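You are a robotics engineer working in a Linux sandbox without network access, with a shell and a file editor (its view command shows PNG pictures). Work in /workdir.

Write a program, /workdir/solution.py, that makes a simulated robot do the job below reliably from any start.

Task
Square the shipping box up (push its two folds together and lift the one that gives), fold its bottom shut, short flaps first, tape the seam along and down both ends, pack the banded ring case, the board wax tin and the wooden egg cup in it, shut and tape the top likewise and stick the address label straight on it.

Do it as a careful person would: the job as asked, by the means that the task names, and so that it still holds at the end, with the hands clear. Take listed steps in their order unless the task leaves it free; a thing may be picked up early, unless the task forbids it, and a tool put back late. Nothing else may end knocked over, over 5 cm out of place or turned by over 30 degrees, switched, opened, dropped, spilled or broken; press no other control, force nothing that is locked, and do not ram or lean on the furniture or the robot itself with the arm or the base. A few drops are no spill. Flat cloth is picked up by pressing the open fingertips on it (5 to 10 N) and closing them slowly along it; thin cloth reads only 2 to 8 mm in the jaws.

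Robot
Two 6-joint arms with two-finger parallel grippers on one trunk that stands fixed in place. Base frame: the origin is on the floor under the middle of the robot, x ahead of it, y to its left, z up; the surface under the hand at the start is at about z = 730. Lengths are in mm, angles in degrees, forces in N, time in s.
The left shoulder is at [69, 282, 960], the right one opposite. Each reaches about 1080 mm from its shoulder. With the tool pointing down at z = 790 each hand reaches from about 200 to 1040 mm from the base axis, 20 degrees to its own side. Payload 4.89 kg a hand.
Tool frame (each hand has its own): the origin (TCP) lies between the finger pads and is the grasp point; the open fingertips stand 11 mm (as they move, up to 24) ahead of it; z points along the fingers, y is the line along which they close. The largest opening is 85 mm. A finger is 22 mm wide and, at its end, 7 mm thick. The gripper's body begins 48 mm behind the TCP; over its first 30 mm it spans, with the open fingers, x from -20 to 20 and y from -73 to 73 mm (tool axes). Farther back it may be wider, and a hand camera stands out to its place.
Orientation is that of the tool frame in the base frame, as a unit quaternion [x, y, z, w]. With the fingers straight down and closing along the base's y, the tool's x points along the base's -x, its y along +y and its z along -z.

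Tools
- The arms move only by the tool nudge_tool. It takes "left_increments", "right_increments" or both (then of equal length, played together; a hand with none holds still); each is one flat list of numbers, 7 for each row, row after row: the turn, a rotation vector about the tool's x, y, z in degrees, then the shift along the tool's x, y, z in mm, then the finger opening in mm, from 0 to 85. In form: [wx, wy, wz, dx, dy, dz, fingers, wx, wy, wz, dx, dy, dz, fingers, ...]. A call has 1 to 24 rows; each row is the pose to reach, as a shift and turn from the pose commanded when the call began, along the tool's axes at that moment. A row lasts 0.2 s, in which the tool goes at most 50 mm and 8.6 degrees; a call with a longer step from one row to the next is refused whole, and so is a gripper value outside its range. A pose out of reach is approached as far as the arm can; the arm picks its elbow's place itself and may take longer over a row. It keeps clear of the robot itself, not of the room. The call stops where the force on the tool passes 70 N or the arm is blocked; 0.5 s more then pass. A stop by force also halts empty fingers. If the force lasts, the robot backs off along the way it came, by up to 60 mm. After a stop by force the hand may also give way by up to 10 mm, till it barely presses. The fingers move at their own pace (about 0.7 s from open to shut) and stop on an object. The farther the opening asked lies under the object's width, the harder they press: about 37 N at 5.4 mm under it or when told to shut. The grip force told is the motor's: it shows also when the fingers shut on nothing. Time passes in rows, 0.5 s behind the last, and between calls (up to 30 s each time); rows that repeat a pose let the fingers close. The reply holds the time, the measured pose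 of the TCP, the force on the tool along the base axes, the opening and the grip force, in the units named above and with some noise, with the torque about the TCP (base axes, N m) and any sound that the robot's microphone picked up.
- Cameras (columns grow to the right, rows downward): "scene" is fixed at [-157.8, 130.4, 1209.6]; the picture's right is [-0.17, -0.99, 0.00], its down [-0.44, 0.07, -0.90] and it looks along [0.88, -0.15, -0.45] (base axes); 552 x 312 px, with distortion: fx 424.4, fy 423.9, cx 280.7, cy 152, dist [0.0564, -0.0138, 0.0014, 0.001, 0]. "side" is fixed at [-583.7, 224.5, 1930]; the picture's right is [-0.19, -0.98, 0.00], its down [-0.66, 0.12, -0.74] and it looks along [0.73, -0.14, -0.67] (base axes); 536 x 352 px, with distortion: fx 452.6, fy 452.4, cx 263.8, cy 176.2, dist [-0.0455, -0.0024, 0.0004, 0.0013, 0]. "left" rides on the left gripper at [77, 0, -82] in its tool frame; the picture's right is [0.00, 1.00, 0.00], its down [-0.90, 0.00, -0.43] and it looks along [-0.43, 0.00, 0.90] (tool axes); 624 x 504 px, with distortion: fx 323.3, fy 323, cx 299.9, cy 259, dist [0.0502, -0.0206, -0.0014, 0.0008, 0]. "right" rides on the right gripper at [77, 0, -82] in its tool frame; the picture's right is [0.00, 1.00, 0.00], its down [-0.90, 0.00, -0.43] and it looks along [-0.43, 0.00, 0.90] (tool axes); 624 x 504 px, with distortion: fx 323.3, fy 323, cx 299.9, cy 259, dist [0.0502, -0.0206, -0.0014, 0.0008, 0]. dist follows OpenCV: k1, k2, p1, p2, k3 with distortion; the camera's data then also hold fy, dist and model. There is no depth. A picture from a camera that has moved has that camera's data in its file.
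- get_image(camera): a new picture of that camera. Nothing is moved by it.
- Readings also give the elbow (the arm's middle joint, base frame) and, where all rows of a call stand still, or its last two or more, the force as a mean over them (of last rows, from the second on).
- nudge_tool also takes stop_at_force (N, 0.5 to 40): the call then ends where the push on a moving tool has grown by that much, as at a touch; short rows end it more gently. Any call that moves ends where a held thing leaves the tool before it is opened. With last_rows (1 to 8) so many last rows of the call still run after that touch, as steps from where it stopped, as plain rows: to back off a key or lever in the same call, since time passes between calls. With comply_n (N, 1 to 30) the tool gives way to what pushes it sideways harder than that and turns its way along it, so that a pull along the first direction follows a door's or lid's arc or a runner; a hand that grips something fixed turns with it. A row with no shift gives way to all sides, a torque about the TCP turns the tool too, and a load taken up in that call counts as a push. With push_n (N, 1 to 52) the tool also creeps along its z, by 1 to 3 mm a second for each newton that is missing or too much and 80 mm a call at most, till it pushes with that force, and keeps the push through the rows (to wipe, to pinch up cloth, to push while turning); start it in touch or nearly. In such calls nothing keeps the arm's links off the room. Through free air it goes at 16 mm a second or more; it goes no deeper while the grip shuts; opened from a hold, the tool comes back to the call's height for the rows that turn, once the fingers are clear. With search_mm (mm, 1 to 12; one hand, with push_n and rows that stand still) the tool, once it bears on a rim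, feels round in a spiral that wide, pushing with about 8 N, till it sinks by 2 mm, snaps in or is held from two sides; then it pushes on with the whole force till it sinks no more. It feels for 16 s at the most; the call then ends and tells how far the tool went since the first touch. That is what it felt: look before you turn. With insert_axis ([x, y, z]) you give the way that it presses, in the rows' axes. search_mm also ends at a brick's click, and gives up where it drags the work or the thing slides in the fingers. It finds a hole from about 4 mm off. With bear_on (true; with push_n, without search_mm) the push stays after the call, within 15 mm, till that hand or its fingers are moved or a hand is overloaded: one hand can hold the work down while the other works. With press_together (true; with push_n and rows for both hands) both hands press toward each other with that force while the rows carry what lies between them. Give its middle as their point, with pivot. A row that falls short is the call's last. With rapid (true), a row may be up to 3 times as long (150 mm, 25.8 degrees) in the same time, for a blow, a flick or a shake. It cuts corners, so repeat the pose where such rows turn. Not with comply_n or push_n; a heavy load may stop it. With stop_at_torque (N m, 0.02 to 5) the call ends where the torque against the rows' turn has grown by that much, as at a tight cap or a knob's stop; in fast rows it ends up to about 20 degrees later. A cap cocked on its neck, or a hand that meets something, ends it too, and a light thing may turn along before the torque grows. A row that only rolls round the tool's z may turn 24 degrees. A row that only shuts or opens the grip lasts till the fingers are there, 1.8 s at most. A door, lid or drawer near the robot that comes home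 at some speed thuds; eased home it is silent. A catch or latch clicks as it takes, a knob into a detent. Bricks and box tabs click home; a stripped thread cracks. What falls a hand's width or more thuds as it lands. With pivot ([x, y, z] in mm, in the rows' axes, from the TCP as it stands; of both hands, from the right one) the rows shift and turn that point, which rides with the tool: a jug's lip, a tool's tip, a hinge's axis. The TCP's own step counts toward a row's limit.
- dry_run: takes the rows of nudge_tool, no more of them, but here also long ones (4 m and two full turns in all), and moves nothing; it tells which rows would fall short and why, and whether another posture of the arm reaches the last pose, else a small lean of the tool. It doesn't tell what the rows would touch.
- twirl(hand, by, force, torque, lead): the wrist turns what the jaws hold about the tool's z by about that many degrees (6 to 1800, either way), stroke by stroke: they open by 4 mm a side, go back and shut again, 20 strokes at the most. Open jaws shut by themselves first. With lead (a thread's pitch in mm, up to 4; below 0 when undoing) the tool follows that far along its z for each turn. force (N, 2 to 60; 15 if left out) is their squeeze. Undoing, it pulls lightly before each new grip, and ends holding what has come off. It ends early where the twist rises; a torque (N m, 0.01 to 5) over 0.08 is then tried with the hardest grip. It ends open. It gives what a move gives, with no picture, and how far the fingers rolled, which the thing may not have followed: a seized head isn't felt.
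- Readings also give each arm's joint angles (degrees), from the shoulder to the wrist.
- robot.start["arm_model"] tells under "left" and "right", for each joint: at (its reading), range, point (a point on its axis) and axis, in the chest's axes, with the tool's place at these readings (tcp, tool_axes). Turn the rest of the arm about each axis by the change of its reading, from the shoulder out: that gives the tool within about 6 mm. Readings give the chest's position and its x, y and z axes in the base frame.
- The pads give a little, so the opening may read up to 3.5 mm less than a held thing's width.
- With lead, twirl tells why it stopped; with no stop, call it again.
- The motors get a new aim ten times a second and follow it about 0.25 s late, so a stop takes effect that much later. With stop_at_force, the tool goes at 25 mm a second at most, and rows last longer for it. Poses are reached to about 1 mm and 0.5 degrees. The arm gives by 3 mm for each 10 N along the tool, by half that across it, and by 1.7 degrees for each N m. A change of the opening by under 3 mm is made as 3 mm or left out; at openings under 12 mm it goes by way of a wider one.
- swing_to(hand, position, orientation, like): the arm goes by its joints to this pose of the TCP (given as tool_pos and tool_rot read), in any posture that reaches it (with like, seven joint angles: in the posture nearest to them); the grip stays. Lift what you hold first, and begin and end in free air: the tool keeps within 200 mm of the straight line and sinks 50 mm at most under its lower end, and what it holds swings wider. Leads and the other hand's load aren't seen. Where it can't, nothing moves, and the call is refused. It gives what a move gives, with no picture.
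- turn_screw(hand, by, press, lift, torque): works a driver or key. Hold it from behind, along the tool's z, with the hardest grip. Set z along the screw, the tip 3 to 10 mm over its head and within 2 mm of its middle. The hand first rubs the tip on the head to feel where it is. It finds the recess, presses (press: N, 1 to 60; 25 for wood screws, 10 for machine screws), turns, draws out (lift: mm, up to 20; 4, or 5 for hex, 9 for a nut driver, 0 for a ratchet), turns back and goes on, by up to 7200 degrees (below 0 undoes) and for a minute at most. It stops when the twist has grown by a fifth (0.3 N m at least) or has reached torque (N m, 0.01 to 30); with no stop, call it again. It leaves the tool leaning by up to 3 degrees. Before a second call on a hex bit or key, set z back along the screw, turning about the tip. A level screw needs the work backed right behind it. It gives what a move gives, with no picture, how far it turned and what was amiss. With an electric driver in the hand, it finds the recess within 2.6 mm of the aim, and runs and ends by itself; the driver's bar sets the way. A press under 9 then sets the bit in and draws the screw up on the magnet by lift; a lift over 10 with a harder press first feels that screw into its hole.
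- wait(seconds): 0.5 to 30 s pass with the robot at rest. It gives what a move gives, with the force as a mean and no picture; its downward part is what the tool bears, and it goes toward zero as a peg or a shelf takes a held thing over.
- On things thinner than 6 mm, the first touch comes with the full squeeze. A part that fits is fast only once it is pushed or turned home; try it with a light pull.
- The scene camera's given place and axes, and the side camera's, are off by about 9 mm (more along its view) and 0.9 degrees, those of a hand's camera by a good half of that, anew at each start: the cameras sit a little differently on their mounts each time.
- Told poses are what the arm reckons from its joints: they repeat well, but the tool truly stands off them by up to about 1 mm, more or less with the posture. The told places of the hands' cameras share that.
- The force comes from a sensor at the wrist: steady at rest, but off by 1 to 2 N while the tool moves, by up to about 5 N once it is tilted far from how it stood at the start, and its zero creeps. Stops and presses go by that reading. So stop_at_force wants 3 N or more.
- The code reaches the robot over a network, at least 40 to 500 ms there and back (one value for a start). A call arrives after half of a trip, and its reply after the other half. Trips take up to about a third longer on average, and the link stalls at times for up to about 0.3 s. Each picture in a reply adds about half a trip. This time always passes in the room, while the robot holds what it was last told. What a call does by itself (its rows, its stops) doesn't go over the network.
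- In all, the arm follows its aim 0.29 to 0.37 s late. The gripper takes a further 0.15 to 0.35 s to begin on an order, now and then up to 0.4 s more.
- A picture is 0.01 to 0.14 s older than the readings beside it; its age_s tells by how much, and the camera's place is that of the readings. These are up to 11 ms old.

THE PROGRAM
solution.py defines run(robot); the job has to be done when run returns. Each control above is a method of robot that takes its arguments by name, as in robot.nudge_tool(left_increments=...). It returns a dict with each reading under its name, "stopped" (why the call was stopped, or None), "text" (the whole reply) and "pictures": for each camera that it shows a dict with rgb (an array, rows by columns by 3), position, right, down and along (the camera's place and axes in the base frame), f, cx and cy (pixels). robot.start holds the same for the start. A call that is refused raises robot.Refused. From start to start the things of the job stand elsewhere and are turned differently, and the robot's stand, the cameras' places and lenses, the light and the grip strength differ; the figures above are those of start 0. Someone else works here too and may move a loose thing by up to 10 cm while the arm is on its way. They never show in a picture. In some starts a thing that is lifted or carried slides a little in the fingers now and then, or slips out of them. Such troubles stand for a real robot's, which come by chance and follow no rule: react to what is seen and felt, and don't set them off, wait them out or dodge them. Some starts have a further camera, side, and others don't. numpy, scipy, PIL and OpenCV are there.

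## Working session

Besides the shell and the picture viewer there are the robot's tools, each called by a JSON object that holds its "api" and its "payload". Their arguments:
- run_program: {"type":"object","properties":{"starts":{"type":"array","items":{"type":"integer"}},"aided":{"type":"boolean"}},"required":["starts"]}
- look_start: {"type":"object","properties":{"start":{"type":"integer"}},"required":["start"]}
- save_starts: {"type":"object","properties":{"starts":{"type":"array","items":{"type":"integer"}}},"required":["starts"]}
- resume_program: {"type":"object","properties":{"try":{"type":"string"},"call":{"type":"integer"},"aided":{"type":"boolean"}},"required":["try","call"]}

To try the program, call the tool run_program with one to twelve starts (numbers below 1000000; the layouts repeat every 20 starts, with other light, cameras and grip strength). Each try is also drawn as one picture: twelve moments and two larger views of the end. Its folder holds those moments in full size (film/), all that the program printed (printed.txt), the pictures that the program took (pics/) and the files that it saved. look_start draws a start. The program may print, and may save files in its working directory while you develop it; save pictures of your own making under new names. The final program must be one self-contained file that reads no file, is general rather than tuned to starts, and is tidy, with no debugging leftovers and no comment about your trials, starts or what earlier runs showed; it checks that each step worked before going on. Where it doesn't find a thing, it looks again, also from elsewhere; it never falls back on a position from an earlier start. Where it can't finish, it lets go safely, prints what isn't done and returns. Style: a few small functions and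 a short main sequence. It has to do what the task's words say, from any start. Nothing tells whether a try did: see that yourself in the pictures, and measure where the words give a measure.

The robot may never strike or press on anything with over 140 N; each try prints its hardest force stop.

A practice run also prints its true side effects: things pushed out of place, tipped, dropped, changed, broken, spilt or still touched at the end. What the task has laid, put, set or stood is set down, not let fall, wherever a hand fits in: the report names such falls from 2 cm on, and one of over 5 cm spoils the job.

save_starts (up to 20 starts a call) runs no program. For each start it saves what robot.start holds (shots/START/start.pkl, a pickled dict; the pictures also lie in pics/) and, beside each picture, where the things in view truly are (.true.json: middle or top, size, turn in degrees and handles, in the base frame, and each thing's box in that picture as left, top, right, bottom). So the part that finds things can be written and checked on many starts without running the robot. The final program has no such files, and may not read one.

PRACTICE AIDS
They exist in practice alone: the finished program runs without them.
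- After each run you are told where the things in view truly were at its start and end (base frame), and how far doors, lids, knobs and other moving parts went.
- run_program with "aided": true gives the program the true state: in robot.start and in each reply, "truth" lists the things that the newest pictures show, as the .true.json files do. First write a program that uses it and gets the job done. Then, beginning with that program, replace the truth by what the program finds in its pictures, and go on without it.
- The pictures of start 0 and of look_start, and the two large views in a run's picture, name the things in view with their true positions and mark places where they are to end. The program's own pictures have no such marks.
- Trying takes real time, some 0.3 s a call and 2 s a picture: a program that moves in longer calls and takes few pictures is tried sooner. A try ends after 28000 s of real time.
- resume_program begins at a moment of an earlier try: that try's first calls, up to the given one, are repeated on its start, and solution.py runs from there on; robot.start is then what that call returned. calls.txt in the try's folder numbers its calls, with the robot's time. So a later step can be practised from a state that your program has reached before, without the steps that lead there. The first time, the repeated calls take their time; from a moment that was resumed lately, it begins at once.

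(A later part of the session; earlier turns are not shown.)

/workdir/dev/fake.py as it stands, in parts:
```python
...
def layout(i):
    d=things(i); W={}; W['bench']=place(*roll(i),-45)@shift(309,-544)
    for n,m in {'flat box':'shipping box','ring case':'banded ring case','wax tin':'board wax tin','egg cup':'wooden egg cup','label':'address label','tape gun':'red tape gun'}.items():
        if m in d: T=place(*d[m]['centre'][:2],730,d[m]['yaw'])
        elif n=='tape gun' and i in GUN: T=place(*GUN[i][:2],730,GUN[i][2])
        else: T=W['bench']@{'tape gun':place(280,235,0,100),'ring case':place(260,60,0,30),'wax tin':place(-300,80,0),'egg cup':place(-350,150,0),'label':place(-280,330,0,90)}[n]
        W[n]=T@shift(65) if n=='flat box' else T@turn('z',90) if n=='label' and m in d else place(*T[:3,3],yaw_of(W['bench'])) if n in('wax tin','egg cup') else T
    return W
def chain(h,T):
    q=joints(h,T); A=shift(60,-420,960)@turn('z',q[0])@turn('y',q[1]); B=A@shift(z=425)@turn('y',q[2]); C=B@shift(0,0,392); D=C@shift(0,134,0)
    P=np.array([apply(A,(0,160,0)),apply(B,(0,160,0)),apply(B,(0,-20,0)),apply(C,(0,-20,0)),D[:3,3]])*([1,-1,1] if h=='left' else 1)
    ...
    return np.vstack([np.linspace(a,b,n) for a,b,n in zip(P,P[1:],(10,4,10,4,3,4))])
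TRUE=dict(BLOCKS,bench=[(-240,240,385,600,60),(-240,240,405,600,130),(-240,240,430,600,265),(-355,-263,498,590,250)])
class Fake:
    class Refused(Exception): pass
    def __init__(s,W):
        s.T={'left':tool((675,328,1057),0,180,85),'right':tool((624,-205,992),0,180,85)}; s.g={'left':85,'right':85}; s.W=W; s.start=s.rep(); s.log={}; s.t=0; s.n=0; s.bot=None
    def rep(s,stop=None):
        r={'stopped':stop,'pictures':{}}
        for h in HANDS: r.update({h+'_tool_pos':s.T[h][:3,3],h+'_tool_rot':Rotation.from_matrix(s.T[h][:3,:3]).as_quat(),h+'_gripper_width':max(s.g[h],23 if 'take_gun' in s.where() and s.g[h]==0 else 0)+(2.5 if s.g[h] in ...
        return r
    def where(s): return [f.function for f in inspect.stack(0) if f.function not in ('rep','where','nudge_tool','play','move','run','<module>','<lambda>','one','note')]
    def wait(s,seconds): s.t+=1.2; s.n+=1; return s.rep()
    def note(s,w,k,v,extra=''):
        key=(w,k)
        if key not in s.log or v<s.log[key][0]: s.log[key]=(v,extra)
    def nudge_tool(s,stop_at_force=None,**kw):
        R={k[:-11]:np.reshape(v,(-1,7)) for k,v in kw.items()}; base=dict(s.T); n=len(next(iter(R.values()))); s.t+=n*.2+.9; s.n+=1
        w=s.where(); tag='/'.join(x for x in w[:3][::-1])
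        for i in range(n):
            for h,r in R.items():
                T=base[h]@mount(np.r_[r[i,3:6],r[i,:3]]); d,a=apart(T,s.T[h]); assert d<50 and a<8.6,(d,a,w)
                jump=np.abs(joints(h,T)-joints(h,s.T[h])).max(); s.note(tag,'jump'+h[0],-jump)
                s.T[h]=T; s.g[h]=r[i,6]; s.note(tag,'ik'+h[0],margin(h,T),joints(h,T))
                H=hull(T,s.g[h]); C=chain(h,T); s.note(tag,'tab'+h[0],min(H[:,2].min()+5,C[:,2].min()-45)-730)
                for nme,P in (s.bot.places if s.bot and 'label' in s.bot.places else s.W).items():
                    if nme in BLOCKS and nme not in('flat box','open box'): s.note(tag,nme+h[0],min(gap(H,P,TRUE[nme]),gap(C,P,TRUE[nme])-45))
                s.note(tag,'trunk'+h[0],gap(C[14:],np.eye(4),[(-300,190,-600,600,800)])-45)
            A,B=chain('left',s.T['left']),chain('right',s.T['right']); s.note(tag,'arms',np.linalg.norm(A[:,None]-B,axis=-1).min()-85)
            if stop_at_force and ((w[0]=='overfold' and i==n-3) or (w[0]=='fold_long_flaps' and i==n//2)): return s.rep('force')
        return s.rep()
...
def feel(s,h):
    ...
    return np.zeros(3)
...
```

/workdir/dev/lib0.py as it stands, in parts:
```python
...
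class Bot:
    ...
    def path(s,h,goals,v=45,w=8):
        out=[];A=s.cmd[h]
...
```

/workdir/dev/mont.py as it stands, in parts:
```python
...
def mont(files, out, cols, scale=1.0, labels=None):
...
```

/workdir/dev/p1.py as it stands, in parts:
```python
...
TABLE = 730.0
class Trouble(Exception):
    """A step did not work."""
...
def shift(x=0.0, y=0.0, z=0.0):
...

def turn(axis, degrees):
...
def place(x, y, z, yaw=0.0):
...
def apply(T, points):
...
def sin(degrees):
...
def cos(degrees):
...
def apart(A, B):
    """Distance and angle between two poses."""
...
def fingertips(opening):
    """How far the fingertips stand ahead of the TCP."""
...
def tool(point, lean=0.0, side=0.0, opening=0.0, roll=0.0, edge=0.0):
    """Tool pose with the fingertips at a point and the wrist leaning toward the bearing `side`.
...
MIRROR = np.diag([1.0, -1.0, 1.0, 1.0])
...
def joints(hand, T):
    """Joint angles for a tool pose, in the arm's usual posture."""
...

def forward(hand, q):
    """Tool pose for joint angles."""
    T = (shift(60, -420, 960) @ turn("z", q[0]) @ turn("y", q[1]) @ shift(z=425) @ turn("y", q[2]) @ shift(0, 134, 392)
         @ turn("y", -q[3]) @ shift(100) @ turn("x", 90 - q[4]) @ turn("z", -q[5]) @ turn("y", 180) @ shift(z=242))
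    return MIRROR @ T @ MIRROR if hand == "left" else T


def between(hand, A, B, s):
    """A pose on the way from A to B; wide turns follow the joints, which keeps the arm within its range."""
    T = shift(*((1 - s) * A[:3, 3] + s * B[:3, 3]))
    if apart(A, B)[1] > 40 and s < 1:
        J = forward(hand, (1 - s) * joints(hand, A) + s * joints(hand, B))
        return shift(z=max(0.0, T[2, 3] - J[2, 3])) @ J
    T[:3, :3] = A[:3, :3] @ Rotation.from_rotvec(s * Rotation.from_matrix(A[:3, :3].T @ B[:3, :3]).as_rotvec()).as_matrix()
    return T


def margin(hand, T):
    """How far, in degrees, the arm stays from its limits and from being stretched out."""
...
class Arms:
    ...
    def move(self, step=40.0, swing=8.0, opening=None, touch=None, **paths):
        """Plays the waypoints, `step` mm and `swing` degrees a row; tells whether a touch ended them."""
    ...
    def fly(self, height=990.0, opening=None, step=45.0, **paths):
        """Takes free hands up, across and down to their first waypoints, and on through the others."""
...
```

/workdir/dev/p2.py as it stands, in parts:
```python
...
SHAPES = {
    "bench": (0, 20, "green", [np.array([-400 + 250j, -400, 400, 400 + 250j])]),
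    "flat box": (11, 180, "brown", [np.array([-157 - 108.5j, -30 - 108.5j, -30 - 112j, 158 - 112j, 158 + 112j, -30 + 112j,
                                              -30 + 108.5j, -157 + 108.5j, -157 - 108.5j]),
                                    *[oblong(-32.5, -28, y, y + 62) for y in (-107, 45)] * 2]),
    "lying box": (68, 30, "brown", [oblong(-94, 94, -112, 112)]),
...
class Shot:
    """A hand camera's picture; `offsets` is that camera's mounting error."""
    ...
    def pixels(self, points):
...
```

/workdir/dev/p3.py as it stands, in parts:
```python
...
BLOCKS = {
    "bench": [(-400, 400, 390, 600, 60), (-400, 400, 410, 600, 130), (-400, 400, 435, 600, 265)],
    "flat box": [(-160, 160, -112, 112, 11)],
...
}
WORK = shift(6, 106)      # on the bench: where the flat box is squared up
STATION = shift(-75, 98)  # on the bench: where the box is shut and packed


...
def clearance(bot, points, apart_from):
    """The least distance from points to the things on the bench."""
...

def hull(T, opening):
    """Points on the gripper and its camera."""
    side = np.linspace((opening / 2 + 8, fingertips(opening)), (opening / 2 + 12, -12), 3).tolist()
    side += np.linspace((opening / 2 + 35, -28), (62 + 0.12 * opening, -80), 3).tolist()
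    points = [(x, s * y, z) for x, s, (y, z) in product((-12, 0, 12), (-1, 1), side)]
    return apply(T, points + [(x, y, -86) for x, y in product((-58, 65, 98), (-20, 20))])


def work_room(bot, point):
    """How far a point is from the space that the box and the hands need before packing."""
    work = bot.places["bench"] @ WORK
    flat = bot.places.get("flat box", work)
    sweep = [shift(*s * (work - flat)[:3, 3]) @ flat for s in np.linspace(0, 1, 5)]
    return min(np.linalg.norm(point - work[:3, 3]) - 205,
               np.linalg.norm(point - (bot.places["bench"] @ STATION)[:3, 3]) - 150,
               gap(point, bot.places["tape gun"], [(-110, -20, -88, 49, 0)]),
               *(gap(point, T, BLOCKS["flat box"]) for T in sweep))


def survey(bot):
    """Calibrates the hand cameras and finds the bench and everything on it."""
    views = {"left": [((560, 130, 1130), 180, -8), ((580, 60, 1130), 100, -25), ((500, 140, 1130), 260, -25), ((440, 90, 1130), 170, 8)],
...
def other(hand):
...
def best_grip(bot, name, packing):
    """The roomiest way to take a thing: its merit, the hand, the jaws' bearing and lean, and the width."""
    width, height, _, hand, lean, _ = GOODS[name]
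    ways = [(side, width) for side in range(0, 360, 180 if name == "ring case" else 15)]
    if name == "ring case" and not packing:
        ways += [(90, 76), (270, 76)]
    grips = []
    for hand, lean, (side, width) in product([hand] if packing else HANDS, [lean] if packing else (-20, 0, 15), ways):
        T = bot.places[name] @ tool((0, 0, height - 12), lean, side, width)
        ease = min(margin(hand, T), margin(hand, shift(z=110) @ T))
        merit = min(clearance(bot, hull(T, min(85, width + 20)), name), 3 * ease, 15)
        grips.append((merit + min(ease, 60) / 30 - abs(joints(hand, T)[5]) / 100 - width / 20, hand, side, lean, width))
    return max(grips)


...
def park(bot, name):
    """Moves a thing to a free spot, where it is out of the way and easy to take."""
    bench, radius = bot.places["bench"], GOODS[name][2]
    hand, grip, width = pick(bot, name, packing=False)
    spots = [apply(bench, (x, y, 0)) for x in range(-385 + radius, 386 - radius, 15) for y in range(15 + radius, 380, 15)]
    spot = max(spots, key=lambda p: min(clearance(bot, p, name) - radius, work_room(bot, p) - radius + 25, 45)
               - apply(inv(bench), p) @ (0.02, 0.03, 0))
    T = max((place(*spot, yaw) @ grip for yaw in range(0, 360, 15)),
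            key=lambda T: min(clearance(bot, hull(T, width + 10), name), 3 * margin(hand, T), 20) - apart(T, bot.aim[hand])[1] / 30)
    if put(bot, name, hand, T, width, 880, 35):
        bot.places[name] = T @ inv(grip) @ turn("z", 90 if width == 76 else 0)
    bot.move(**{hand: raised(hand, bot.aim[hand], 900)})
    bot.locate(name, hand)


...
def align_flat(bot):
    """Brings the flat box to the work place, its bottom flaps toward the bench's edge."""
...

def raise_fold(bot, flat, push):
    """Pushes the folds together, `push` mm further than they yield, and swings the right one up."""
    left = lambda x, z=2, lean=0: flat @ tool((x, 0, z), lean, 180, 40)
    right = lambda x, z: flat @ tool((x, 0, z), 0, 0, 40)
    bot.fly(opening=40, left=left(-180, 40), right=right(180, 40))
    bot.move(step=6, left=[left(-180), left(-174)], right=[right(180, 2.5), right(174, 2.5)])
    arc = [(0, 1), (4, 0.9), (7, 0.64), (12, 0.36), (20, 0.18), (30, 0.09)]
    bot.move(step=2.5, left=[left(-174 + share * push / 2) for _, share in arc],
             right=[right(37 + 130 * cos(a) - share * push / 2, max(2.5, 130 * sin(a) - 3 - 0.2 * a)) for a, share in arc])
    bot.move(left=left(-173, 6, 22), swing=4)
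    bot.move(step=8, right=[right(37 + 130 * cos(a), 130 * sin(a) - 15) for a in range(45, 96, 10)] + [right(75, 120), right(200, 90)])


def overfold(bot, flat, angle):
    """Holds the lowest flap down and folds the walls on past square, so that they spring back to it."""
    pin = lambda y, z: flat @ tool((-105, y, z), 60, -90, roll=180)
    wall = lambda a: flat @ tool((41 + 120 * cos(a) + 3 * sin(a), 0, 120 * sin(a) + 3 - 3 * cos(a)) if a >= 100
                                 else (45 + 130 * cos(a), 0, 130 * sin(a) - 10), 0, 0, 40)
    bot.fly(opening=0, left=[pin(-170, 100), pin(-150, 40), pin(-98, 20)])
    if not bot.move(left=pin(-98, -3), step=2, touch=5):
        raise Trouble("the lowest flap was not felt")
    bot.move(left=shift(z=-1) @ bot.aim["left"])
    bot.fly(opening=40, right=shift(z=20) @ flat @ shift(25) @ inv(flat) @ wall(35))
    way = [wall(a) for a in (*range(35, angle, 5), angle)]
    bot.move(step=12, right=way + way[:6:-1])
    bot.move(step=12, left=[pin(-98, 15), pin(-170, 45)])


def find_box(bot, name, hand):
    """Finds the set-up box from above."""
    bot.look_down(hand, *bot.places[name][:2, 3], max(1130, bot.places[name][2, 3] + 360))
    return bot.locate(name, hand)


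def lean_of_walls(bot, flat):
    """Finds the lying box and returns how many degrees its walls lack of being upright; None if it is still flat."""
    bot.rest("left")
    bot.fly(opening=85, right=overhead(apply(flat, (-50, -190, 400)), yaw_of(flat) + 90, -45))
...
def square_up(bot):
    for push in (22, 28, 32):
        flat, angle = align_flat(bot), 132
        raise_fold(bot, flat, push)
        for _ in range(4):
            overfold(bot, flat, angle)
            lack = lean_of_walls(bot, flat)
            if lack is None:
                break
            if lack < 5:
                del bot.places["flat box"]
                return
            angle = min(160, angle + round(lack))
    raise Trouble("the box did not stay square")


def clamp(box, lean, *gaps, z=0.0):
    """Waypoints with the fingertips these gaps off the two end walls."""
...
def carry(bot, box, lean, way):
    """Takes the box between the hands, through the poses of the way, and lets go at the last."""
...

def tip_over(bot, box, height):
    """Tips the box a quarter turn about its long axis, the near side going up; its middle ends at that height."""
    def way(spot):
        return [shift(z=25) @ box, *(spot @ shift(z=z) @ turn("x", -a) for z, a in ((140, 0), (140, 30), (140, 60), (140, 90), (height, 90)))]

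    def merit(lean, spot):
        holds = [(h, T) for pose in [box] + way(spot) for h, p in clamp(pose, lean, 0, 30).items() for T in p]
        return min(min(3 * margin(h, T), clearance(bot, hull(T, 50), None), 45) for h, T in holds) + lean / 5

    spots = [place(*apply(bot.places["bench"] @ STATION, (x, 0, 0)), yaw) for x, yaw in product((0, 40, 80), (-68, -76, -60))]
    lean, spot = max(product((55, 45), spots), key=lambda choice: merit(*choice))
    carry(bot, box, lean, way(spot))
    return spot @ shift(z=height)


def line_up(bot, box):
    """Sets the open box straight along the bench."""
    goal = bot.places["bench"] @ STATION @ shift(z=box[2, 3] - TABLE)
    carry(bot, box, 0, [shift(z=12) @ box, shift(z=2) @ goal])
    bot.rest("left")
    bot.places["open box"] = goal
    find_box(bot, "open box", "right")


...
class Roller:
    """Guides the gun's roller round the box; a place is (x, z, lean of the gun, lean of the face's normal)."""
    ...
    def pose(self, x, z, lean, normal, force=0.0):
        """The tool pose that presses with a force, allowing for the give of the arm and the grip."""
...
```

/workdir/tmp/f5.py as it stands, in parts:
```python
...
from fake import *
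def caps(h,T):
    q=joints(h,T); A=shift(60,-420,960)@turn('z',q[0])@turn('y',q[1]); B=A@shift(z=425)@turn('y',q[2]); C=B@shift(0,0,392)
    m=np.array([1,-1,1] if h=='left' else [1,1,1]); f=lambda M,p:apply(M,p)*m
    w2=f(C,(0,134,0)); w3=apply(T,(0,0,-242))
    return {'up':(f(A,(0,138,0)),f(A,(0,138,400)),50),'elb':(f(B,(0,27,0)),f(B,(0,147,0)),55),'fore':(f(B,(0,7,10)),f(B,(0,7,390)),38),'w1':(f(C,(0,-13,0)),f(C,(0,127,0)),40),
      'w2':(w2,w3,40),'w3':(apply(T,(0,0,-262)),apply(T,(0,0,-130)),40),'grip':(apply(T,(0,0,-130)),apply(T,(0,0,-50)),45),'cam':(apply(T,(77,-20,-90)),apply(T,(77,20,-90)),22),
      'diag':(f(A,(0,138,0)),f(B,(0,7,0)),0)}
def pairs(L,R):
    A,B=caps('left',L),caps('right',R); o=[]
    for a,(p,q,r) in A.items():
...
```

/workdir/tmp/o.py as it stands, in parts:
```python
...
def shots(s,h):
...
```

```bash
cd /workdir && python - <<'E'
p=open('dev/fake.py').read()
p=p.replace("class Fake:","""def caps(h,T):
    q=joints(h,T); A=shift(60,-420,960)@turn('z',q[0])@turn('y',q[1]); B=A@shift(z=425)@turn('y',q[2]); C=B@shift(0,0,392)
    m=np.array([1,-1,1] if h=='left' else [1,1,1]); f=lambda M,p:apply(M,p)*m
    L=[(f(A,(0,138,0)),f(A,(0,138,400)),46,16),(f(B,(0,27,0)),f(B,(0,165,0)),73,6),(f(B,(0,7,10)),f(B,(0,7,390)),40,16),(f(C,(0,-20,0)),f(C,(0,127,0)),45,6),
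      (f(C,(0,134,0)),apply(T,(0,0,-242)),42,5),(apply(T,(0,0,-262)),apply(T,(0,0,-130)),40,6),(apply(T,(0,0,-130)),apply(T,(0,0,-50)),42,4),(apply(T,(77,-20,-90)),apply(T,(77,20,-90)),22,2)]
    return np.vstack([np.linspace(a,b,n) for a,b,r,n in L]),np.concatenate([[r]*n for a,b,r,n in L])
def armgap(L,R):
    (A,a),(B,b)=caps('left',L),caps('right',R); return (np.linalg.norm(A[:,None]-B,axis=-1)-a[:,None]-b).min()
class Fake:""")
p=p.replace("A,B=chain('left',s.T['left']),chain('right',s.T['right']); s.note(tag,'arms',np.linalg.norm(A[:,None]-B,axis=-1).min()-85)","s.note(tag,'arms',armgap(s.T['left'],s.T['right']))").replace("'ar':25","'ar':15")
open('dev/fake.py','w').write(p)
E
cat > tmp/f6.py <<'E'
import sys; sys.path.insert(0,'/workdir/dev')
from fake import *
P=[(-135,-12,-25,-90),(-110,42,-25,-90),(-94,59,8,0),(94,59,30,0),(104,57,41,30),(109,52,52,60),(110.5,41,63,90),(110.5,-12,63,90),(225,-12,55,90)]
for i in (7,10,3,6,16,13,15,2):
    W=layout(i); 
    for dx in (0,50,100):
      s=f'{i} dx{dx} '
      for d in (0,8,16,24):
        S=W['bench']@STATION@place(dx,0,0,d); a=m=ml=999
        for z in (111.5,47):
            box=S@shift(z=z)@turn('z',180); r=Roller(None,box,0); L=box @ tool((0, -56, 37), 40, -90, 85, edge=11); ml=min(ml,margin('left',L))
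            for p in P: T=r.pose(*p); a=min(a,armgap(L,T)); m=min(m,margin('right',T))
        s+=f' | {d}: a{a:.0f} mr{m:.0f} ml{ml:.0f}'
      print(s)
E
python tmp/f6.py
```

```text
7 dx0  | 0: a-16 mr23 ml42 | 8: a59 mr28 ml41 | 16: a127 mr32 ml39 | 24: a154 mr27 ml38
7 dx50  | 0: a-1 mr26 ml25 | 8: a68 mr32 ml38 | 16: a132 mr32 ml39 | 24: a154 mr17 ml38
7 dx100  | 0: a-67 mr30 ml-12 | 8: a48 mr32 ml19 | 16: a121 mr21 ml33 | 24: a154 mr-12 ml38
10 dx0  | 0: a-34 mr27 ml16 | 8: a38 mr32 ml31 | 16: a104 mr22 ml40 | 24: a154 mr-12 ml38
10 dx50  | 0: a-83 mr31 ml-12 | 8: a4 mr27 ml7 | 16: a89 mr-5 ml26 | 24: a154 mr-12 ml38
10 dx100  | 0: a-81 mr31 ml-12 | 8: a-26 mr6 ml-12 | 16: a23 mr-12 ml-12 | 24: a130 mr-12 ml20
3 dx0  | 0: a-67 mr21 ml44 | 8: a2 mr26 ml43 | 16: a71 mr32 ml41 | 24: a131 mr30 ml39
3 dx50  | 0: a-48 mr24 ml35 | 8: a26 mr30 ml42 | 16: a98 mr32 ml40 | 24: a154 mr16 ml39
3 dx100  | 0: a-34 mr27 ml16 | 8: a37 mr32 ml31 | 16: a104 mr22 ml40 | 24: a154 mr-12 ml38
6 dx0  | 0: a-39 mr20 ml44 | 8: a33 mr25 ml42 | 16: a98 mr31 ml40 | 24: a154 mr30 ml39
6 dx50  | 0: a-17 mr23 ml42 | 8: a58 mr28 ml41 | 16: a126 mr32 ml39 | 24: a154 mr27 ml38
6 dx100  | 0: a-1 mr26 ml26 | 8: a68 mr32 ml38 | 16: a132 mr32 ml39 | 24: a154 mr18 ml38
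16 dx0  | 0: a-1 mr26 ml25 | 8: a68 mr32 ml38 | 16: a132 mr32 ml39 | 24: a154 mr18 ml38
16 dx50  | 0: a-67 mr30 ml-12 | 8: a48 mr32 ml19 | 16: a121 mr21 ml33 | 24: a154 mr-12 ml38
16 dx100  | 0: a-61 mr32 ml-12 | 8: a-8 mr24 ml-12 | 16: a80 mr-12 ml10 | 24: a154 mr-12 ml27
13 dx0  | 0: a32 mr17 ml42 | 8: a98 mr21 ml40 | 16: a154 mr23 ml39 | 24: a154 mr16 ml38
13 dx50  | 0: a53 mr20 ml41 | 8: a121 mr25 ml40 | 16: a154 mr20 ml38 | 24: a129 mr11 ml38
13 dx100  | 0: a59 mr24 ml37 | 8: a124 mr26 ml39 | 16: a133 mr18 ml38 | 24: a102 mr4 ml38
15 dx0  | 0: a87 mr19 ml41 | 8: a151 mr21 ml39 | 16: a139 mr13 ml38 | 24: a93 mr1 ml38
15 dx50  | 0: a88 mr22 ml40 | 8: a136 mr18 ml39 | 16: a98 mr10 ml38 | 24: a68 mr-11 ml38
15 dx100  | 0: a64 mr24 ml22 | 8: a117 mr16 ml35 | 16: a75 mr3 ml38 | 24: a93 mr-6 ml38
2 dx0  | 0: a60 mr24 ml37 | 8: a124 mr26 ml39 | 16: a133 mr18 ml38 | 24: a102 mr4 ml38
2 dx50  | 0: a35 mr28 ml16 | 8: a110 mr24 ml31 | 16: a117 mr14 ml38 | 24: a112 mr-2 ml38
2 dx100  | 0: a-20 mr31 ml-12 | 8: a59 mr23 ml5 | 16: a131 mr11 ml25 | 24: a144 mr-3 ml37
```

```bash
cd /workdir && python - <<'E'
p=open('dev/p3.py').read()
old=p[p.index('def tip_over'):p.index('def line_up')]
new='''def ease(bot, *poses):
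    """How freely the hands can hold the box in these poses for tipping it."""
    holds = [(h, T) for box in poses for h, p in clamp(box, TIPPING, 0, 30).items() for T in p]
    return min(min(3 * margin(h, T), clearance(bot, hull(T, 50), None), 45) for h, T in holds)


def tip_over(bot, box, height):
    """Tips the box a quarter turn about its long axis, the near side going up; its middle ends at that height."""
    way = lambda spot: [spot @ shift(z=z) @ turn("x", -a) for z, a in ((140, 0), (140, 30), (140, 60), (140, 90), (height, 90))]
    spots = [place(*apply(bot.places["bench"], (x, 100, 0)), yaw) for x, yaw in product((-70, -35, 0, 35), (-68, -76, -60))]
    spot = max(spots, key=lambda spot: ease(bot, spot @ shift(z=47), *way(spot)))
    if ease(bot, box, shift(z=90) @ box) < 20:
        start, box = box, spot @ shift(z=box[2, 3] - TABLE)
        carry(bot, start, 0, [shift(z=12) @ start, box])
    carry(bot, box, TIPPING, [shift(z=25) @ box, *way(spot)])
    return spot @ shift(z=height)


'''
p=p.replace(old,new)
p=p.replace('''WORK = shift(6, 106)      # on the bench: where the flat box is squared up
STATION = shift(-75, 98)  # on the bench: where the box is shut and packed
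''','''WORK = place(6, 106, 0)          # on the bench: where the flat box is squared up
STATION = place(-75, 98, 0, 12)  # on the bench: where the box is shut and packed
TIPPING = 55                     # the hands' lean toward the robot when they begin to tip the box
''')
p=p.replace('"""Sets the open box straight along the bench."""','"""Sets the open box down at the station."""')
old=p[p.index('def raise_fold'):p.index('def find_box')]
new='''def raise_fold(bot, flat, push):
    """Pushes the folds together, `push` mm further than they yield, and swings the right one up."""
    left = lambda x, z=2, lean=0: flat @ tool((x, 0, z), lean, 180, 40)
    right = lambda x, z: flat @ tool((x, 0, z), 0, 0, 40)
    bot.fly(opening=40, left=left(-180, 40), right=right(180, 40))
    bot.move(step=6, left=[left(-180), left(-174)], right=[right(180, 2.5), right(174, 2.5)])
    arc = [(0, 1), (4, 1), (7, 0.9), (12, 0.65), (20, 0.45), (30, 0.3), (40, 0.15)]
    bot.move(step=2.5, left=[left(-174 + share * push / 2) for _, share in arc],
             right=[right(37 + 130 * cos(a) - share * push / 2, max(2.5, 130 * sin(a) - 3 - 0.2 * a)) for a, share in arc])
    if np.linalg.norm(bot.feel("right")) > 25:
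        bot.move(step=3, left=left(-174), right=[right(150, 65), right(175, 2.5)])
        return False
    bot.move(left=left(-173, 6, 22), swing=4)
    bot.move(step=8, right=[right(37 + 130 * cos(a), 130 * sin(a) - 15) for a in range(45, 96, 10)] + [right(75, 120), right(200, 90)])
    bot.move(step=20, left=left(-200, 100, 22))
    return True


def overfold(bot, flat, angle):
    """Holds the lowest flap down and folds the walls on past square, so that they spring back to it."""
    pin = lambda y, z: flat @ tool((-105, y, z), 60, -90, roll=180)
    wall = lambda a: flat @ tool((41 + 120 * cos(a) + 3 * sin(a), 0, 120 * sin(a) + 3 - 3 * cos(a)) if a >= 100
                                 else (45 + 130 * cos(a), 0, 130 * sin(a) - 10), 0, 0, 40)
    beside = {"left": flat @ tool((-230, -70, 130), 22, 180), "right": flat @ tool((200, 0, 150), 0, 0, 40)}
    bot.fly(880, opening=40, right=beside["right"])
    bot.fly(880, opening=0, left=[beside["left"], pin(-170, 80), pin(-150, 40), pin(-98, 20)])
    if not bot.move(left=pin(-98, -3), step=2, touch=5):
        raise Trouble("the lowest flap was not felt")
    bot.move(left=shift(z=-1) @ bot.aim["left"])
    bot.move(step=20, right=flat @ tool((180, 0, 75), 0, 0, 40))
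    way = [wall(a) for a in (*range(35, angle, 5), angle)]
    bot.move(step=12, right=way + way[:6:-1] + [beside["right"]])
    bot.move(step=12, left=[pin(-98, 15), pin(-150, 40)])
    bot.move(left=[pin(-170, 80), beside["left"]])


'''
p=p.replace(old,new)
p=p.replace('''    for push in (22, 28, 32):
        flat, angle = align_flat(bot), 132
        raise_fold(bot, flat, push)
        for _ in range(4):''','''    for push in (28, 33, 36):
        flat, angle = align_flat(bot), 132
        if not raise_fold(bot, flat, push):
            continue
        for _ in range(4):''')
open('dev/p3.py','w').write(p)
E
python dev/build.py from 045 1 && (OMP_NUM_THREADS=1 python dev/fake.py) 2>&1 | grep -v "^The box\| calls=" | cut -c1-170
```

```text
resume 045_start7 30
mapstar/square_up/overfold                        tabl        n=20 worst -6 @7  [0, 1, 2, 3, 4, 5, 6, 7]
mapstar/seal/take_gun                             ring caser  n=1 worst 5 @1  [1]
mapstar/seal/return_gun                           ring caser  n=1 worst 5 @1  [1]
park/park/pick                                    tape gunr   n=1 worst 0 @2  [2]
mapstar/seal/lay_tape                             benchl      n=3 worst -3 @15  [2, 4, 15]
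turn_upright/tip_over/carry                       benchl      n=13 worst -45 @15  [2, 3, 4, 5, 7, 11, 12, 13]
tip_over/carry/fly                                ikr         n=1 worst -12 @10 [   4.   73.    0.   52.   75. -146.] [10]
seal/fold_short_flaps/fly                         jumpr       n=1 worst -25 @10  [10]
seal/fold_short_flaps/fly                         ikr         n=1 worst -12 @10 [   3.   72.    0.   42.   71. -150.] [10]
mapstar/seal/fold_short_flaps                     ikr         n=1 worst -12 @10 [   3.   74.    0.   45.   70. -149.] [10]
turn_upright/tip_over/carry                       labell      n=2 worst 1 @10  [10, 11]
turn_upright/tip_over/carry                       ikr         n=2 worst -12 @10 [   4.   74.    0.   53.   75. -146.] [10, 15]
line_up/carry/fly                                 benchl      n=1 worst -4 @15  [15]
turn_upright/tip_over/carry                       jumpr       n=1 worst -355 @15  [15]
mapstar/pack/pick                                 benchl      n=2 worst -13 @15  [15, 19]
turn_flat/turn_flat/m                             ikl         n=1 worst -3 @16 [  24.   81.    9.   90.   90. -111.] [16]
```

```bash
cd /workdir && cat > dev/shots.py <<'E'
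import sys,glob,pickle; sys.path.insert(0,'/workdir/dev')
exec(''.join(open(f'/workdir/dev/p{i}.py').read() for i in (1,2,3)))
np.set_printoptions(precision=1,suppress=True,linewidth=220)
from mont import mont
def load(run):
    K=pickle.load(open(glob.glob(f'/workdir/runs/{run}*/shots.pkl')[0],'rb'))
    for k in K:
        k['shot']=Shot({**k['picture'],'rgb':cv2.imdecode(k['picture']['rgb'],1)},k['pose'],k['width'],k['offsets'])
    return K
def bgr(k): return k['shot'].rgb[...,::-1].copy()
def draw(im,k,pts,col=(0,0,255)):
    cv2.polylines(im,[np.int32(k['shot'].pixels(np.asarray(pts,float))*16)],False,col,1,cv2.LINE_AA,4); return im
def outline(im,k,name,T,col=(0,0,255)):
    for l in SHAPES[name][3]:
        l=np.concatenate([np.linspace(a,b,6) for a,b in zip(l,l[1:])]); draw(im,k,apply(T,np.column_stack([l.real,l.imag,0*l.real+SHAPES[name][0]])),col)
    return im
if __name__=='__main__':
    K=load(sys.argv[1]); ids=[int(a) for a in sys.argv[4:]]
    mont([bgr(K[i]) for i in ids],'/workdir/tmp/a.png',int(sys.argv[2]),float(sys.argv[3]),[f"{i} {K[i]['where']}" for i in ids])
E
cat > tmp/g1.py <<'E'
import sys; sys.path.insert(0,'/workdir/dev')
from shots import *
K=load('045'); B=K[8]['places']['bench']; out=[]
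for i in (4,5,6,8):
    im=bgr(K[i])
    for y in (440,480,520): draw(im,K[i],apply(B,np.linspace((-200,y,265),(220,y,265),9)))
    draw(im,K[i],apply(B,np.linspace((-200,392,0),(220,392,0),9)),(255,0,0)); out.append(im)
mont(out,'tmp/a.png',2,0.8)
E
python tmp/g1.py
```

```text
(no output)
```

View /workdir/tmp/a.png

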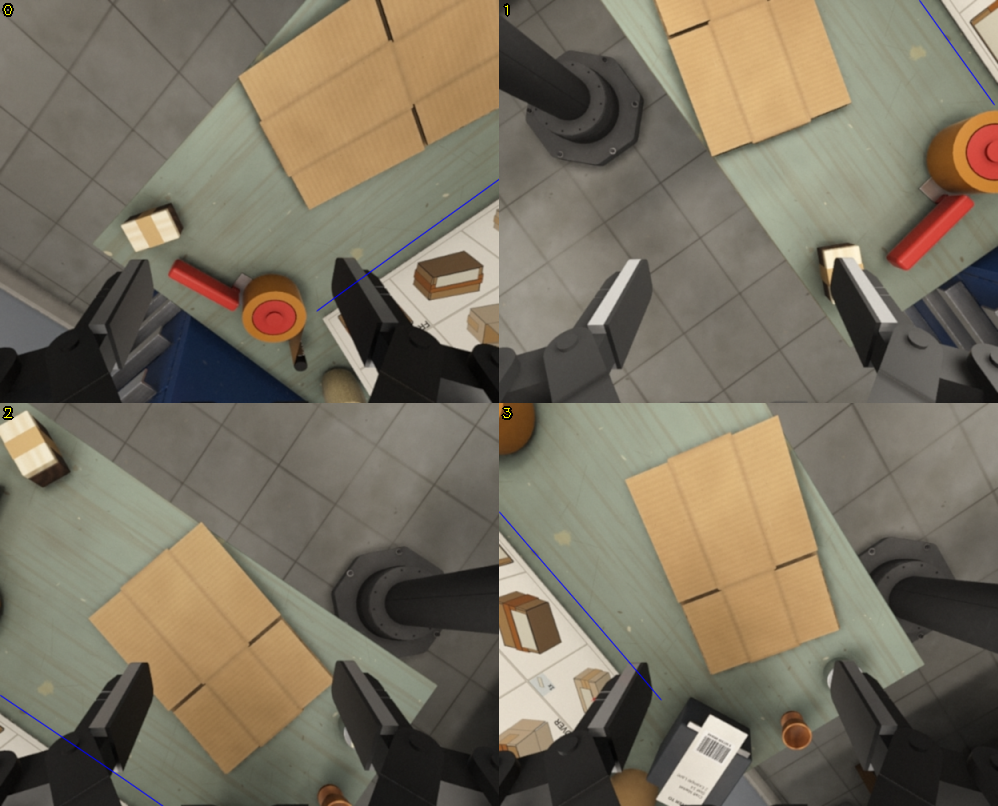

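```bash
cd /workdir && python - <<'E'
p=open('dev/p1.py').read()
old=p[p.index('def forward'):p.index('def between')]
new='''def links(hand, q):
    """Poses of the three wrist joints and of the tool for joint angles."""
    first = shift(60, -420, 960) @ turn("z", q[0]) @ turn("y", q[1]) @ shift(z=425) @ turn("y", q[2]) @ shift(z=392)
    second = first @ shift(0, 134) @ turn("y", -q[3])
    third = second @ shift(100) @ turn("x", 90 - q[4]) @ turn("z", -q[5]) @ turn("y", 180)
    return [MIRROR @ T @ MIRROR if hand == "left" else T for T in (first, second, third, third @ shift(z=242))]


'''
p=p.replace(old,new).replace('J = forward(hand, (1 - s) * joints(hand, A) + s * joints(hand, B))','J = links(hand, (1 - s) * joints(hand, A) + s * joints(hand, B))[-1]')
open('dev/p1.py','w').write(p)
p=open('dev/p3.py').read()
p=p.replace('''[(-400, 400, 390, 600, 60), (-400, 400, 410, 600, 130), (-400, 400, 435, 600, 265)]''','''[(-400, 400, 390, 600, 60), (-400, 400, 415, 600, 130), (-400, 400, 450, 600, 200), (-400, 400, 485, 600, 265)]''')
old=p[p.index('def hull'):p.index('def work_room')]
new='''def hull(T, opening):
    """Points on the gripper and its camera."""
    side = np.linspace((opening / 2 + 8, fingertips(opening)), (opening / 2 + 12, -12), 3).tolist()
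    side += np.linspace((opening / 2 + 35, -28), (62 + 0.12 * opening, -80), 3).tolist()
    points = [(x, s * y, z) for x, s, (y, z) in product((-12, 0, 12), (-1, 1), side)]
    return apply(T, points + [(x, y, -86) for x, y in product((-58, 65, 98), (-20, 20))])


def ease(bot, hand, T, opening, apart_from=None):
    """How freely a hand can take a pose: the least of its clearance and thrice its joints' margin."""
    wrist = [link[:3, 3] for link in links(hand, joints(hand, T))[:3]] + [apply(T, (0, 0, -150))]
    return min(3 * margin(hand, T), clearance(bot, hull(T, opening), apart_from), clearance(bot, wrist, apart_from) - 55)


def station(bot):
    """Where the box is shut and packed: near the bench's edge, and turned so that the arms pass each other."""
    bench = bot.places["bench"]
    return bench @ place(-75 - 1.4 * max(0.0, bench[0, 3] - 660), 98, 0, 12)


'''
p=p.replace(old,new)
p=p.replace('''WORK = place(6, 106, 0)          # on the bench: where the flat box is squared up
STATION = place(-75, 98, 0, 12)  # on the bench: where the box is shut and packed
TIPPING = 55                     # the hands' lean toward the robot when they begin to tip the box
''','''WORK = shift(6, 106)  # on the bench: where the flat box is squared up
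''')
p=p.replace('(bot.places["bench"] @ STATION)[:3, 3]','station(bot)[:3, 3]').replace('bot.places["bench"] @ STATION @','station(bot) @')
old=p[p.index('def ease(bot, *poses)'):p.index('def line_up')]
new='''def tip_over(bot, box, height):
    """Tips the box a quarter turn about its long axis, the near side going up; its middle ends at that height."""
    def merit(*poses):
        return min(40, *(ease(bot, h, T, 50) for pose in poses for h, p in clamp(pose, 55, 0, 30).items() for T in p))

    way = lambda spot: [spot @ shift(z=z) @ turn("x", -a) for z, a in ((140, 0), (140, 30), (140, 60), (140, 90), (height, 90))]
    spots = [place(*apply(bot.places["bench"], (x, 100, 0)), yaw) for x, yaw in product((-70, -35, 0, 35), (-68, -76, -60))]
    spot = max(spots, key=lambda spot: merit(spot @ shift(z=47), *way(spot)[::2]))
    if merit(box, shift(z=90) @ box) < min(20, merit(spot @ shift(z=47))):
        start, box = box, spot @ shift(z=box[2, 3] - TABLE)
        carry(bot, start, 0, [shift(z=12) @ start, box])
    carry(bot, box, 55, [shift(z=25) @ box, *way(spot)])
    return spot @ shift(z=height)


'''
p=p.replace(old,new)
p=p.replace('''        ease = min(margin(hand, T), margin(hand, shift(z=110) @ T))
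        merit = min(clearance(bot, hull(T, min(85, width + 20)), name), 3 * ease, 15)
        grips.append((merit + min(ease, 60) / 30 - abs(joints(hand, T)[5]) / 100 - width / 20, hand, side, lean, width))''','''        merit = min(15, *(ease(bot, hand, shift(z=z) @ T, min(85, width + 20), name) for z in (0, 110)))
        grips.append((merit + min(margin(hand, T), 60) / 30 - abs(joints(hand, T)[5]) / 100 - width / 20, hand, side, lean, width))''')
p=p.replace('''key=lambda T: min(clearance(bot, hull(T, width + 10), name), 3 * margin(hand, T), 20) - apart(T, bot.aim[hand])[1] / 30)''','''key=lambda T: min(ease(bot, hand, T, width + 10, name), 20) - apart(T, bot.aim[hand])[1] / 30)''')
open('dev/p3.py','w').write(p)
p=open('dev/fake.py').read()
p=p.replace("[(-240,240,385,600,60),(-240,240,405,600,130),(-240,240,430,600,265),","[(-240,240,390,600,60),(-240,240,415,600,130),(-240,240,450,600,200),(-240,240,485,600,265),")
open('dev/fake.py','w').write(p)
E
python dev/build.py from 045 1 && (OMP_NUM_THREADS=1 python dev/fake.py) 2>&1 | grep -v "^The box\| calls=" | cut -c1-170
```

```text
resume 045_start7 30
mapstar/square_up/overfold                        tabl        n=20 worst -6 @7  [0, 1, 2, 3, 4, 5, 6, 7]
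mapstar/seal/take_gun                             ring caser  n=1 worst 5 @1  [1]
mapstar/seal/return_gun                           ring caser  n=1 worst 5 @1  [1]
park/park/pick                                    tape gunr   n=1 worst 0 @2  [2]
seal/fold_short_flaps/fly                         ikr         n=1 worst -12 @10 [   6.   74.    0.   45.   69. -147.] [10]
mapstar/seal/fold_short_flaps                     ikr         n=1 worst -12 @10 [   6.   74.    0.   45.   69. -147.] [10]
turn_upright/tip_over/carry                       labell      n=3 worst 1 @10  [10, 11, 18]
turn_upright/tip_over/carry                       ikr         n=2 worst -8 @10 [   3.   76.    4.   40.   76. -106.] [10, 15]
turn_upright/tip_over/carry                       jumpr       n=1 worst -353 @15  [15]
turn_flat/turn_flat/m                             ikl         n=1 worst -3 @16 [  24.   81.    9.   90.   90. -111.] [16]
turn_upright/line_up/carry                        labell      n=1 worst 5 @18  [18]
```

{"api": "resume_program", "payload": {"try": "045_start7", "call": 30, "aided": true}}

```text
start 7: the program ran to its end; ended at 266 s after 91 calls; force stops 0; side effects: none; picture: runs/048_start7/film.png
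truly, at the start (base frame, mm): shipping box middle [640.0, 17.0, 732.0], turned -60.0 degrees; banded ring case middle [872.0, -371.0, 748.0], turned -71.0 degrees; shipping box inside top [606.0, -3.0, 798.0], turned -60.0 degrees; board wax tin middle [480.0, 115.0, 744.0], turned 84.0 degrees; wooden egg cup middle [539.0, 216.0, 750.0], turned 129.0 degrees; address label middle [680.0, 264.0, 805.0], turned -22.0 degrees; label feeder middle [681.0, 267.0, 767.0], turned -22.0 degrees; shipping box back bottom flap middle [637.0, -135.0, 740.0], turned to 0.0 degrees (shut 90.0, open 0.0); shipping box right bottom flap middle [656.0, -159.0, 734.0], turned to -0.0 degrees (shut 90.0, open 0.0); shipping box left wall middle [625.0, 43.0, 738.0], turned to 2.0 degrees (shut 90.0, open 0.0); shipping box left bottom flap middle [560.0, 5.0, 738.0], turned to 0.0 degrees (shut 90.0, open 0.0); shipping box left top flap middle [690.0, 81.0, 738.0], turned to 0.0 degrees (shut 90.0, open 0.0); shipping box back wall middle [705.0, -95.0, 740.0], turned to 178.0 degrees (shut 90.0, open 0.0); shipping box right wall middle [721.0, -122.0, 734.0], turned to 2.0 degrees (shut 90.0, open 0.0); shipping box front bottom flap middle [572.0, -23.0, 732.0], turned to 0.0 degrees (shut 90.0, open 0.0); shipping box front top flap middle [708.0, 57.0, 732.0], turned to 0.0 degrees (shut 90.0, open 0.0)
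truly, at the end (base frame, mm): shipping box middle [667.0, -42.0, 732.0], turned -63.0 degrees; banded ring case middle [872.0, -371.0, 748.0], turned -71.0 degrees; shipping box inside top [631.0, -60.0, 799.0], turned -63.0 degrees; board wax tin middle [480.0, 115.0, 744.0], turned 84.0 degrees; wooden egg cup middle [539.0, 216.0, 750.0], turned 129.0 degrees; address label middle [680.0, 264.0, 805.0], turned -22.0 degrees; label feeder middle [681.0, 267.0, 767.0], turned -22.0 degrees; wrapping paper roll middle [796.0, 399.0, 855.0], turned -45.0 degrees; shipping box back bottom flap middle [603.0, -91.0, 865.0], turned to 0.0 degrees (shut 90.0, open 0.0); shipping box right bottom flap middle [648.0, -169.0, 798.0], turned to -0.0 degrees (shut 90.0, open 0.0)
truly, parts that move: shipping box back bottom flap turns from 90 (shut) to 0 (open) degrees: 0 at the start, 0 to 0 on the way, 0 at the end; shipping box right bottom flap turns from 90 (shut) to 0 (open) degrees: -0 at the start, -0 to -0 on the way, -0 at the end; shipping box left wall turns from 90 (shut) to 0 (open) degrees: 2 at the start, 2 to 135 on the way, 83.5 at the end; shipping box left bottom flap turns from 90 (shut) to 0 (open) degrees: 0 at the start, -0.1 to 0 on the way, -0.1 at the end; shipping box left top flap turns from 90 (shut) to 0 (open) degrees: 0 at the start, 0 to 0 on the way, 0 at the end; shipping box back wall turns from 90 (shut) to 0 (open) degrees: 178 at the start, 45 to 178 on the way, 96.5 at the end; shipping box right wall turns from 90 (shut) to 0 (open) degrees: 2 at the start, 2 to 135 on the way, 83.5 at the end; shipping box front bottom flap turns from 90 (shut) to 0 (open) degrees: 0 at the start, 0 to 0.4 on the way, -0 at the end
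Stopped: the flat box was not found. Not done: square the box up, stand it bottom up, shut and tape its bottom, turn it upright, pack the goods, shut and tape its top, stick the label on.
calls 121, 266 s
```

```bash
cd /workdir && grep -v "force None" runs/048*/log.txt | cut -c1-180
```

```text
[30 0s] ===== 1 square the box up
[33 53s]   pic 0 T [640.0, 17.0, 732.0] -60.0 0 bw=178 lw=2 rw=2
[33 53s] match flat box 0.67 [672.9 -39.3 730. ] -59.5 off [-0.7 -0.7] 0.3
[33 53s] > drag_flat
[40 69s]   pic 1 T [680.0, -73.0, 732.0] -61.0 0 bw=178 lw=2 rw=2
[40 69s] match flat box 0.67 [ 712.  -129.3  730. ] -60.7 off [-4.7  4.3] -1.2
[40 69s] > turn_flat 15.975499227696275
[51 95s]   pic 2 T [668.0, -81.0, 732.0] -49.0 0 bw=178 lw=2 rw=2
[51 95s] match flat box 0.67 [ 710.7 -130.4  730. ] -49.2 off [ 0.3 -1.7] 11.5
[51 95s] > raise_fold 28
[57 115s]   feel right [ 10.3 -12.2   7.8] raise_fold:693<square_up:745
[61 128s] > overfold 132
[66 138s] overfold:710<square_up:748 STOP stopped in row 7 (left hand): the force on the tool changed by as much [2.1 0.7] 
[73 158s] > lean_of_walls
[79 173s]   pic 3 T [666.0, -76.0, 732.0] -48.0 0 bw=107 lw=73 rw=73
[79 173s] match lowest flap 0.75 [699.1 -53.8 796. ] -49.2 off [-0.6 41.4] 0.0
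[79 173s] match lying box 0.08 [678.5 -79.2 793.2] -34.3 off [ 32.8 -32.2] 14.9
[79 173s] match lying box 0.38 [712.3 -83.1 796. ] -46.4 off [30.8 -9.2] 2.7
[79 173s] match lying box 0.38 [716.  -81.2 793.2] -47.2 off [ 4.8 -5.2] 2.0
[79 173s] match lying box 0.43 [699.1 -96.9 784.8] -48.0 off [-20.2 -28.2] 1.2
[79 173s] match lying box 0.31 [718.8 -95.2 771.2] -48.4 off [-32.2 -12.2] 0.8
[79 173s] match lying box 0.13 [ 723.4 -120.5  753. ] -48.4 off [-30.2 -25.2] 0.8
[79 173s] < lean_of_walls 14.548874767978177
[79 173s] > overfold 147
[86 195s] overfold:710<square_up:748 STOP stopped in row 7 (left hand): the force on the tool changed by as much [1.8 0.5] 
[94 217s] > lean_of_walls
[100 231s]   pic 4 T [667.0, -42.0, 732.0] -63.0 0 bw=96 lw=84 rw=84
[100 231s] match lowest flap 0.16 [685.7 -33.6 796. ] -49.2 off [-24.6  44.4] 0.0
[100 231s] < lean_of_walls None
[103 234s]   pic 5 T [667.0, -42.0, 732.0] -63.0 0 bw=96 lw=84 rw=84
[103 234s] match flat box 0.21 [664.4 -51.9 730. ] 27.2 off [-89.7  16.3] 76.3
[106 238s]   pic 6 T [667.0, -42.0, 732.0] -63.0 0 bw=96 lw=84 rw=84
[106 238s] match flat box 0.20 [664.4 -51.9 730. ] 27.2 off [-89.7  16.3] 76.3
[109 242s]   pic 7 T [667.0, -42.0, 732.0] -63.0 0 bw=96 lw=84 rw=84
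[109 242s] match flat box 0.21 [652.  -66.8 730. ] -152.1 off [-78.7 -72.7] -103.0
[112 247s]   pic 8 T [667.0, -42.0, 732.0] -63.0 0 bw=96 lw=84 rw=84
[112 247s] match flat box 0.04 [1264.1 -280.7  730. ] 46.7 off [224.3 230.3] 95.9
[115 254s]   pic 9 T [667.0, -42.0, 732.0] -63.0 0 bw=96 lw=84 rw=84
[115 254s] match flat box 0.18 [717.8  -7.  730. ] -63.1 off [178.3  36.3] -13.9
[115 254s] FAILED Trouble('the flat box was not found') step:1133 square_up:744 align_flat:670 locate:436
```

```bash
cd /workdir && grep "force None" runs/048*/log.txt | cut -c1-120; python dev/shots.py 048 2 0.9 3 4; cat dev/e4.py | cut -c1-190 | head -50; cut -c1-200 runs/008_start7/printed.txt | head -30
```

```text
def run(robot):
    b=Bot(robot)
    Rb=rz(-60); o=np.array([640,18,730.])
    P=lambda x,y,z: o+Rb@[x,y,z]
    V=lambda x,y,z: Rb@np.array([x,y,z],float)
    def rep(a):
        b.last=robot.wait(seconds=0.5)
        print(a,F(b,'left')@Rb,F(b,'right')@Rb,end=''); return parts(robot)
    RR=frame(V(0,0,-1),x=V(1,0,0))
    RL=frame(V(0,.866,-.5),x=V(0,0,1))
    b.go('left',pose(b.cmd['left'][:3,3]+V(-10,0,220),b.cmd['left'][:3,:3]))
    b.go('left',tip(P(-40,-170,200),RL),tip(P(-40,-150,40),RL),tip(P(-40,-98,25),RL),grip=0,v=30)
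    b.go('left',tip(P(-40,-98,0),RL),v=2,stop_at_force=5); rep('pin'); print(b.last['left_joint angles'])
    b.go('left',pose(b.cmd['left'][:3,3]+[0,0,-1],RL)); rep('pin')
    def at(a):
        A=np.radians(a); return tip(P(95+130*np.cos(A)+15,0,130*np.sin(A)-10),RR,40)
    def at2(a):
        A=np.radians(a); return tip(P(95+120*np.cos(A)+11+3*np.sin(A),0,120*np.sin(A)+3-3*np.cos(A)),RR,40)
    for top in (100,115,130,145):
        b.go('right',*[(at(a) if a<100 else at2(a)) for a in range(55,top+1,5)],v=15); rep(top)
        b.go('right',*[(at(a) if a<100 else at2(a)) for a in range(top,49,-5)],v=15); rep('off')
stopped left stopped in row 9 (left hand): the force on the tool changed by as much [12.5  0.4]
pin [ 0.5 -1.6  0.3] [ 0.4  0.1 -0.5]   T bw=123.0 lw=57.0 rw=57.0 ([640.0, 17.0, 732.0], -60.0, 0)
[49.7, 54.0, 0.0, 104.4, 175.5, 148.7, -110.2]
pin [-0.3 -1.6  2.2] [ 0.3  0.1 -0.6]   T bw=123.0 lw=57.0 rw=57.0 ([640.0, 17.0, 732.0], -60.0, 0)
100 [-0.4 -0.9  2.6] [ 1.5  0.5 -0.9]   T bw=80.2 lw=99.8 rw=99.8 ([640.0, 19.0, 732.0], -59.0, 0)
off [-0.4 -1.   2.5] [ 0.  -0.1 -0.2]   T bw=123.0 lw=57.0 rw=57.0 ([640.0, 19.0, 732.0], -59.0, 0)
115 [-0.6 -0.9  2.6] [ 1.9 -0.1  0.4]   T bw=65.4 lw=114.6 rw=114.6 ([640.0, 20.0, 732.0], -59.0, 0)
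off [-0.6 -1.1  2.6] [ 0.2  0.2 -0.4]   T bw=116.2 ltf=1.3 lw=63.8 rw=63.8 ([640.0, 20.0, 732.0], -59.0, 0)
130 [-0.3 -0.8  2.5] [ 1.8 -0.9  1.3]   T bw=50.4 lw=129.6 rw=129.6 ([640.0, 20.0, 732.0], -59.0, 0)
off [-0.3 -0.9  2.6] [ 0.1  0.3 -0.2]   T bw=101.5 ltf=1.4 lw=78.5 rw=78.5 ([640.0, 20.0, 732.0], -59.0, 0)
145 [-1.1 -1.3  2. ] [17.1 -6.2 27.3]   T btf=-4.8 bw=45.0 lw=135.0 rw=135.0 ([637.0, 28.0, 732.0], -56.0, 0)
stopped right stopped in row 4 (right hand): the held thing left the tool; the comma [164.6   0.1]
off [ 0.2 -1.5  0. ] [ 1.   0.6 -0.5]   T btf=-1.3 bw=51.4 lw=128.6 rw=128.6 ([637.0, 29.0, 732.0], -56.0, 1)
```

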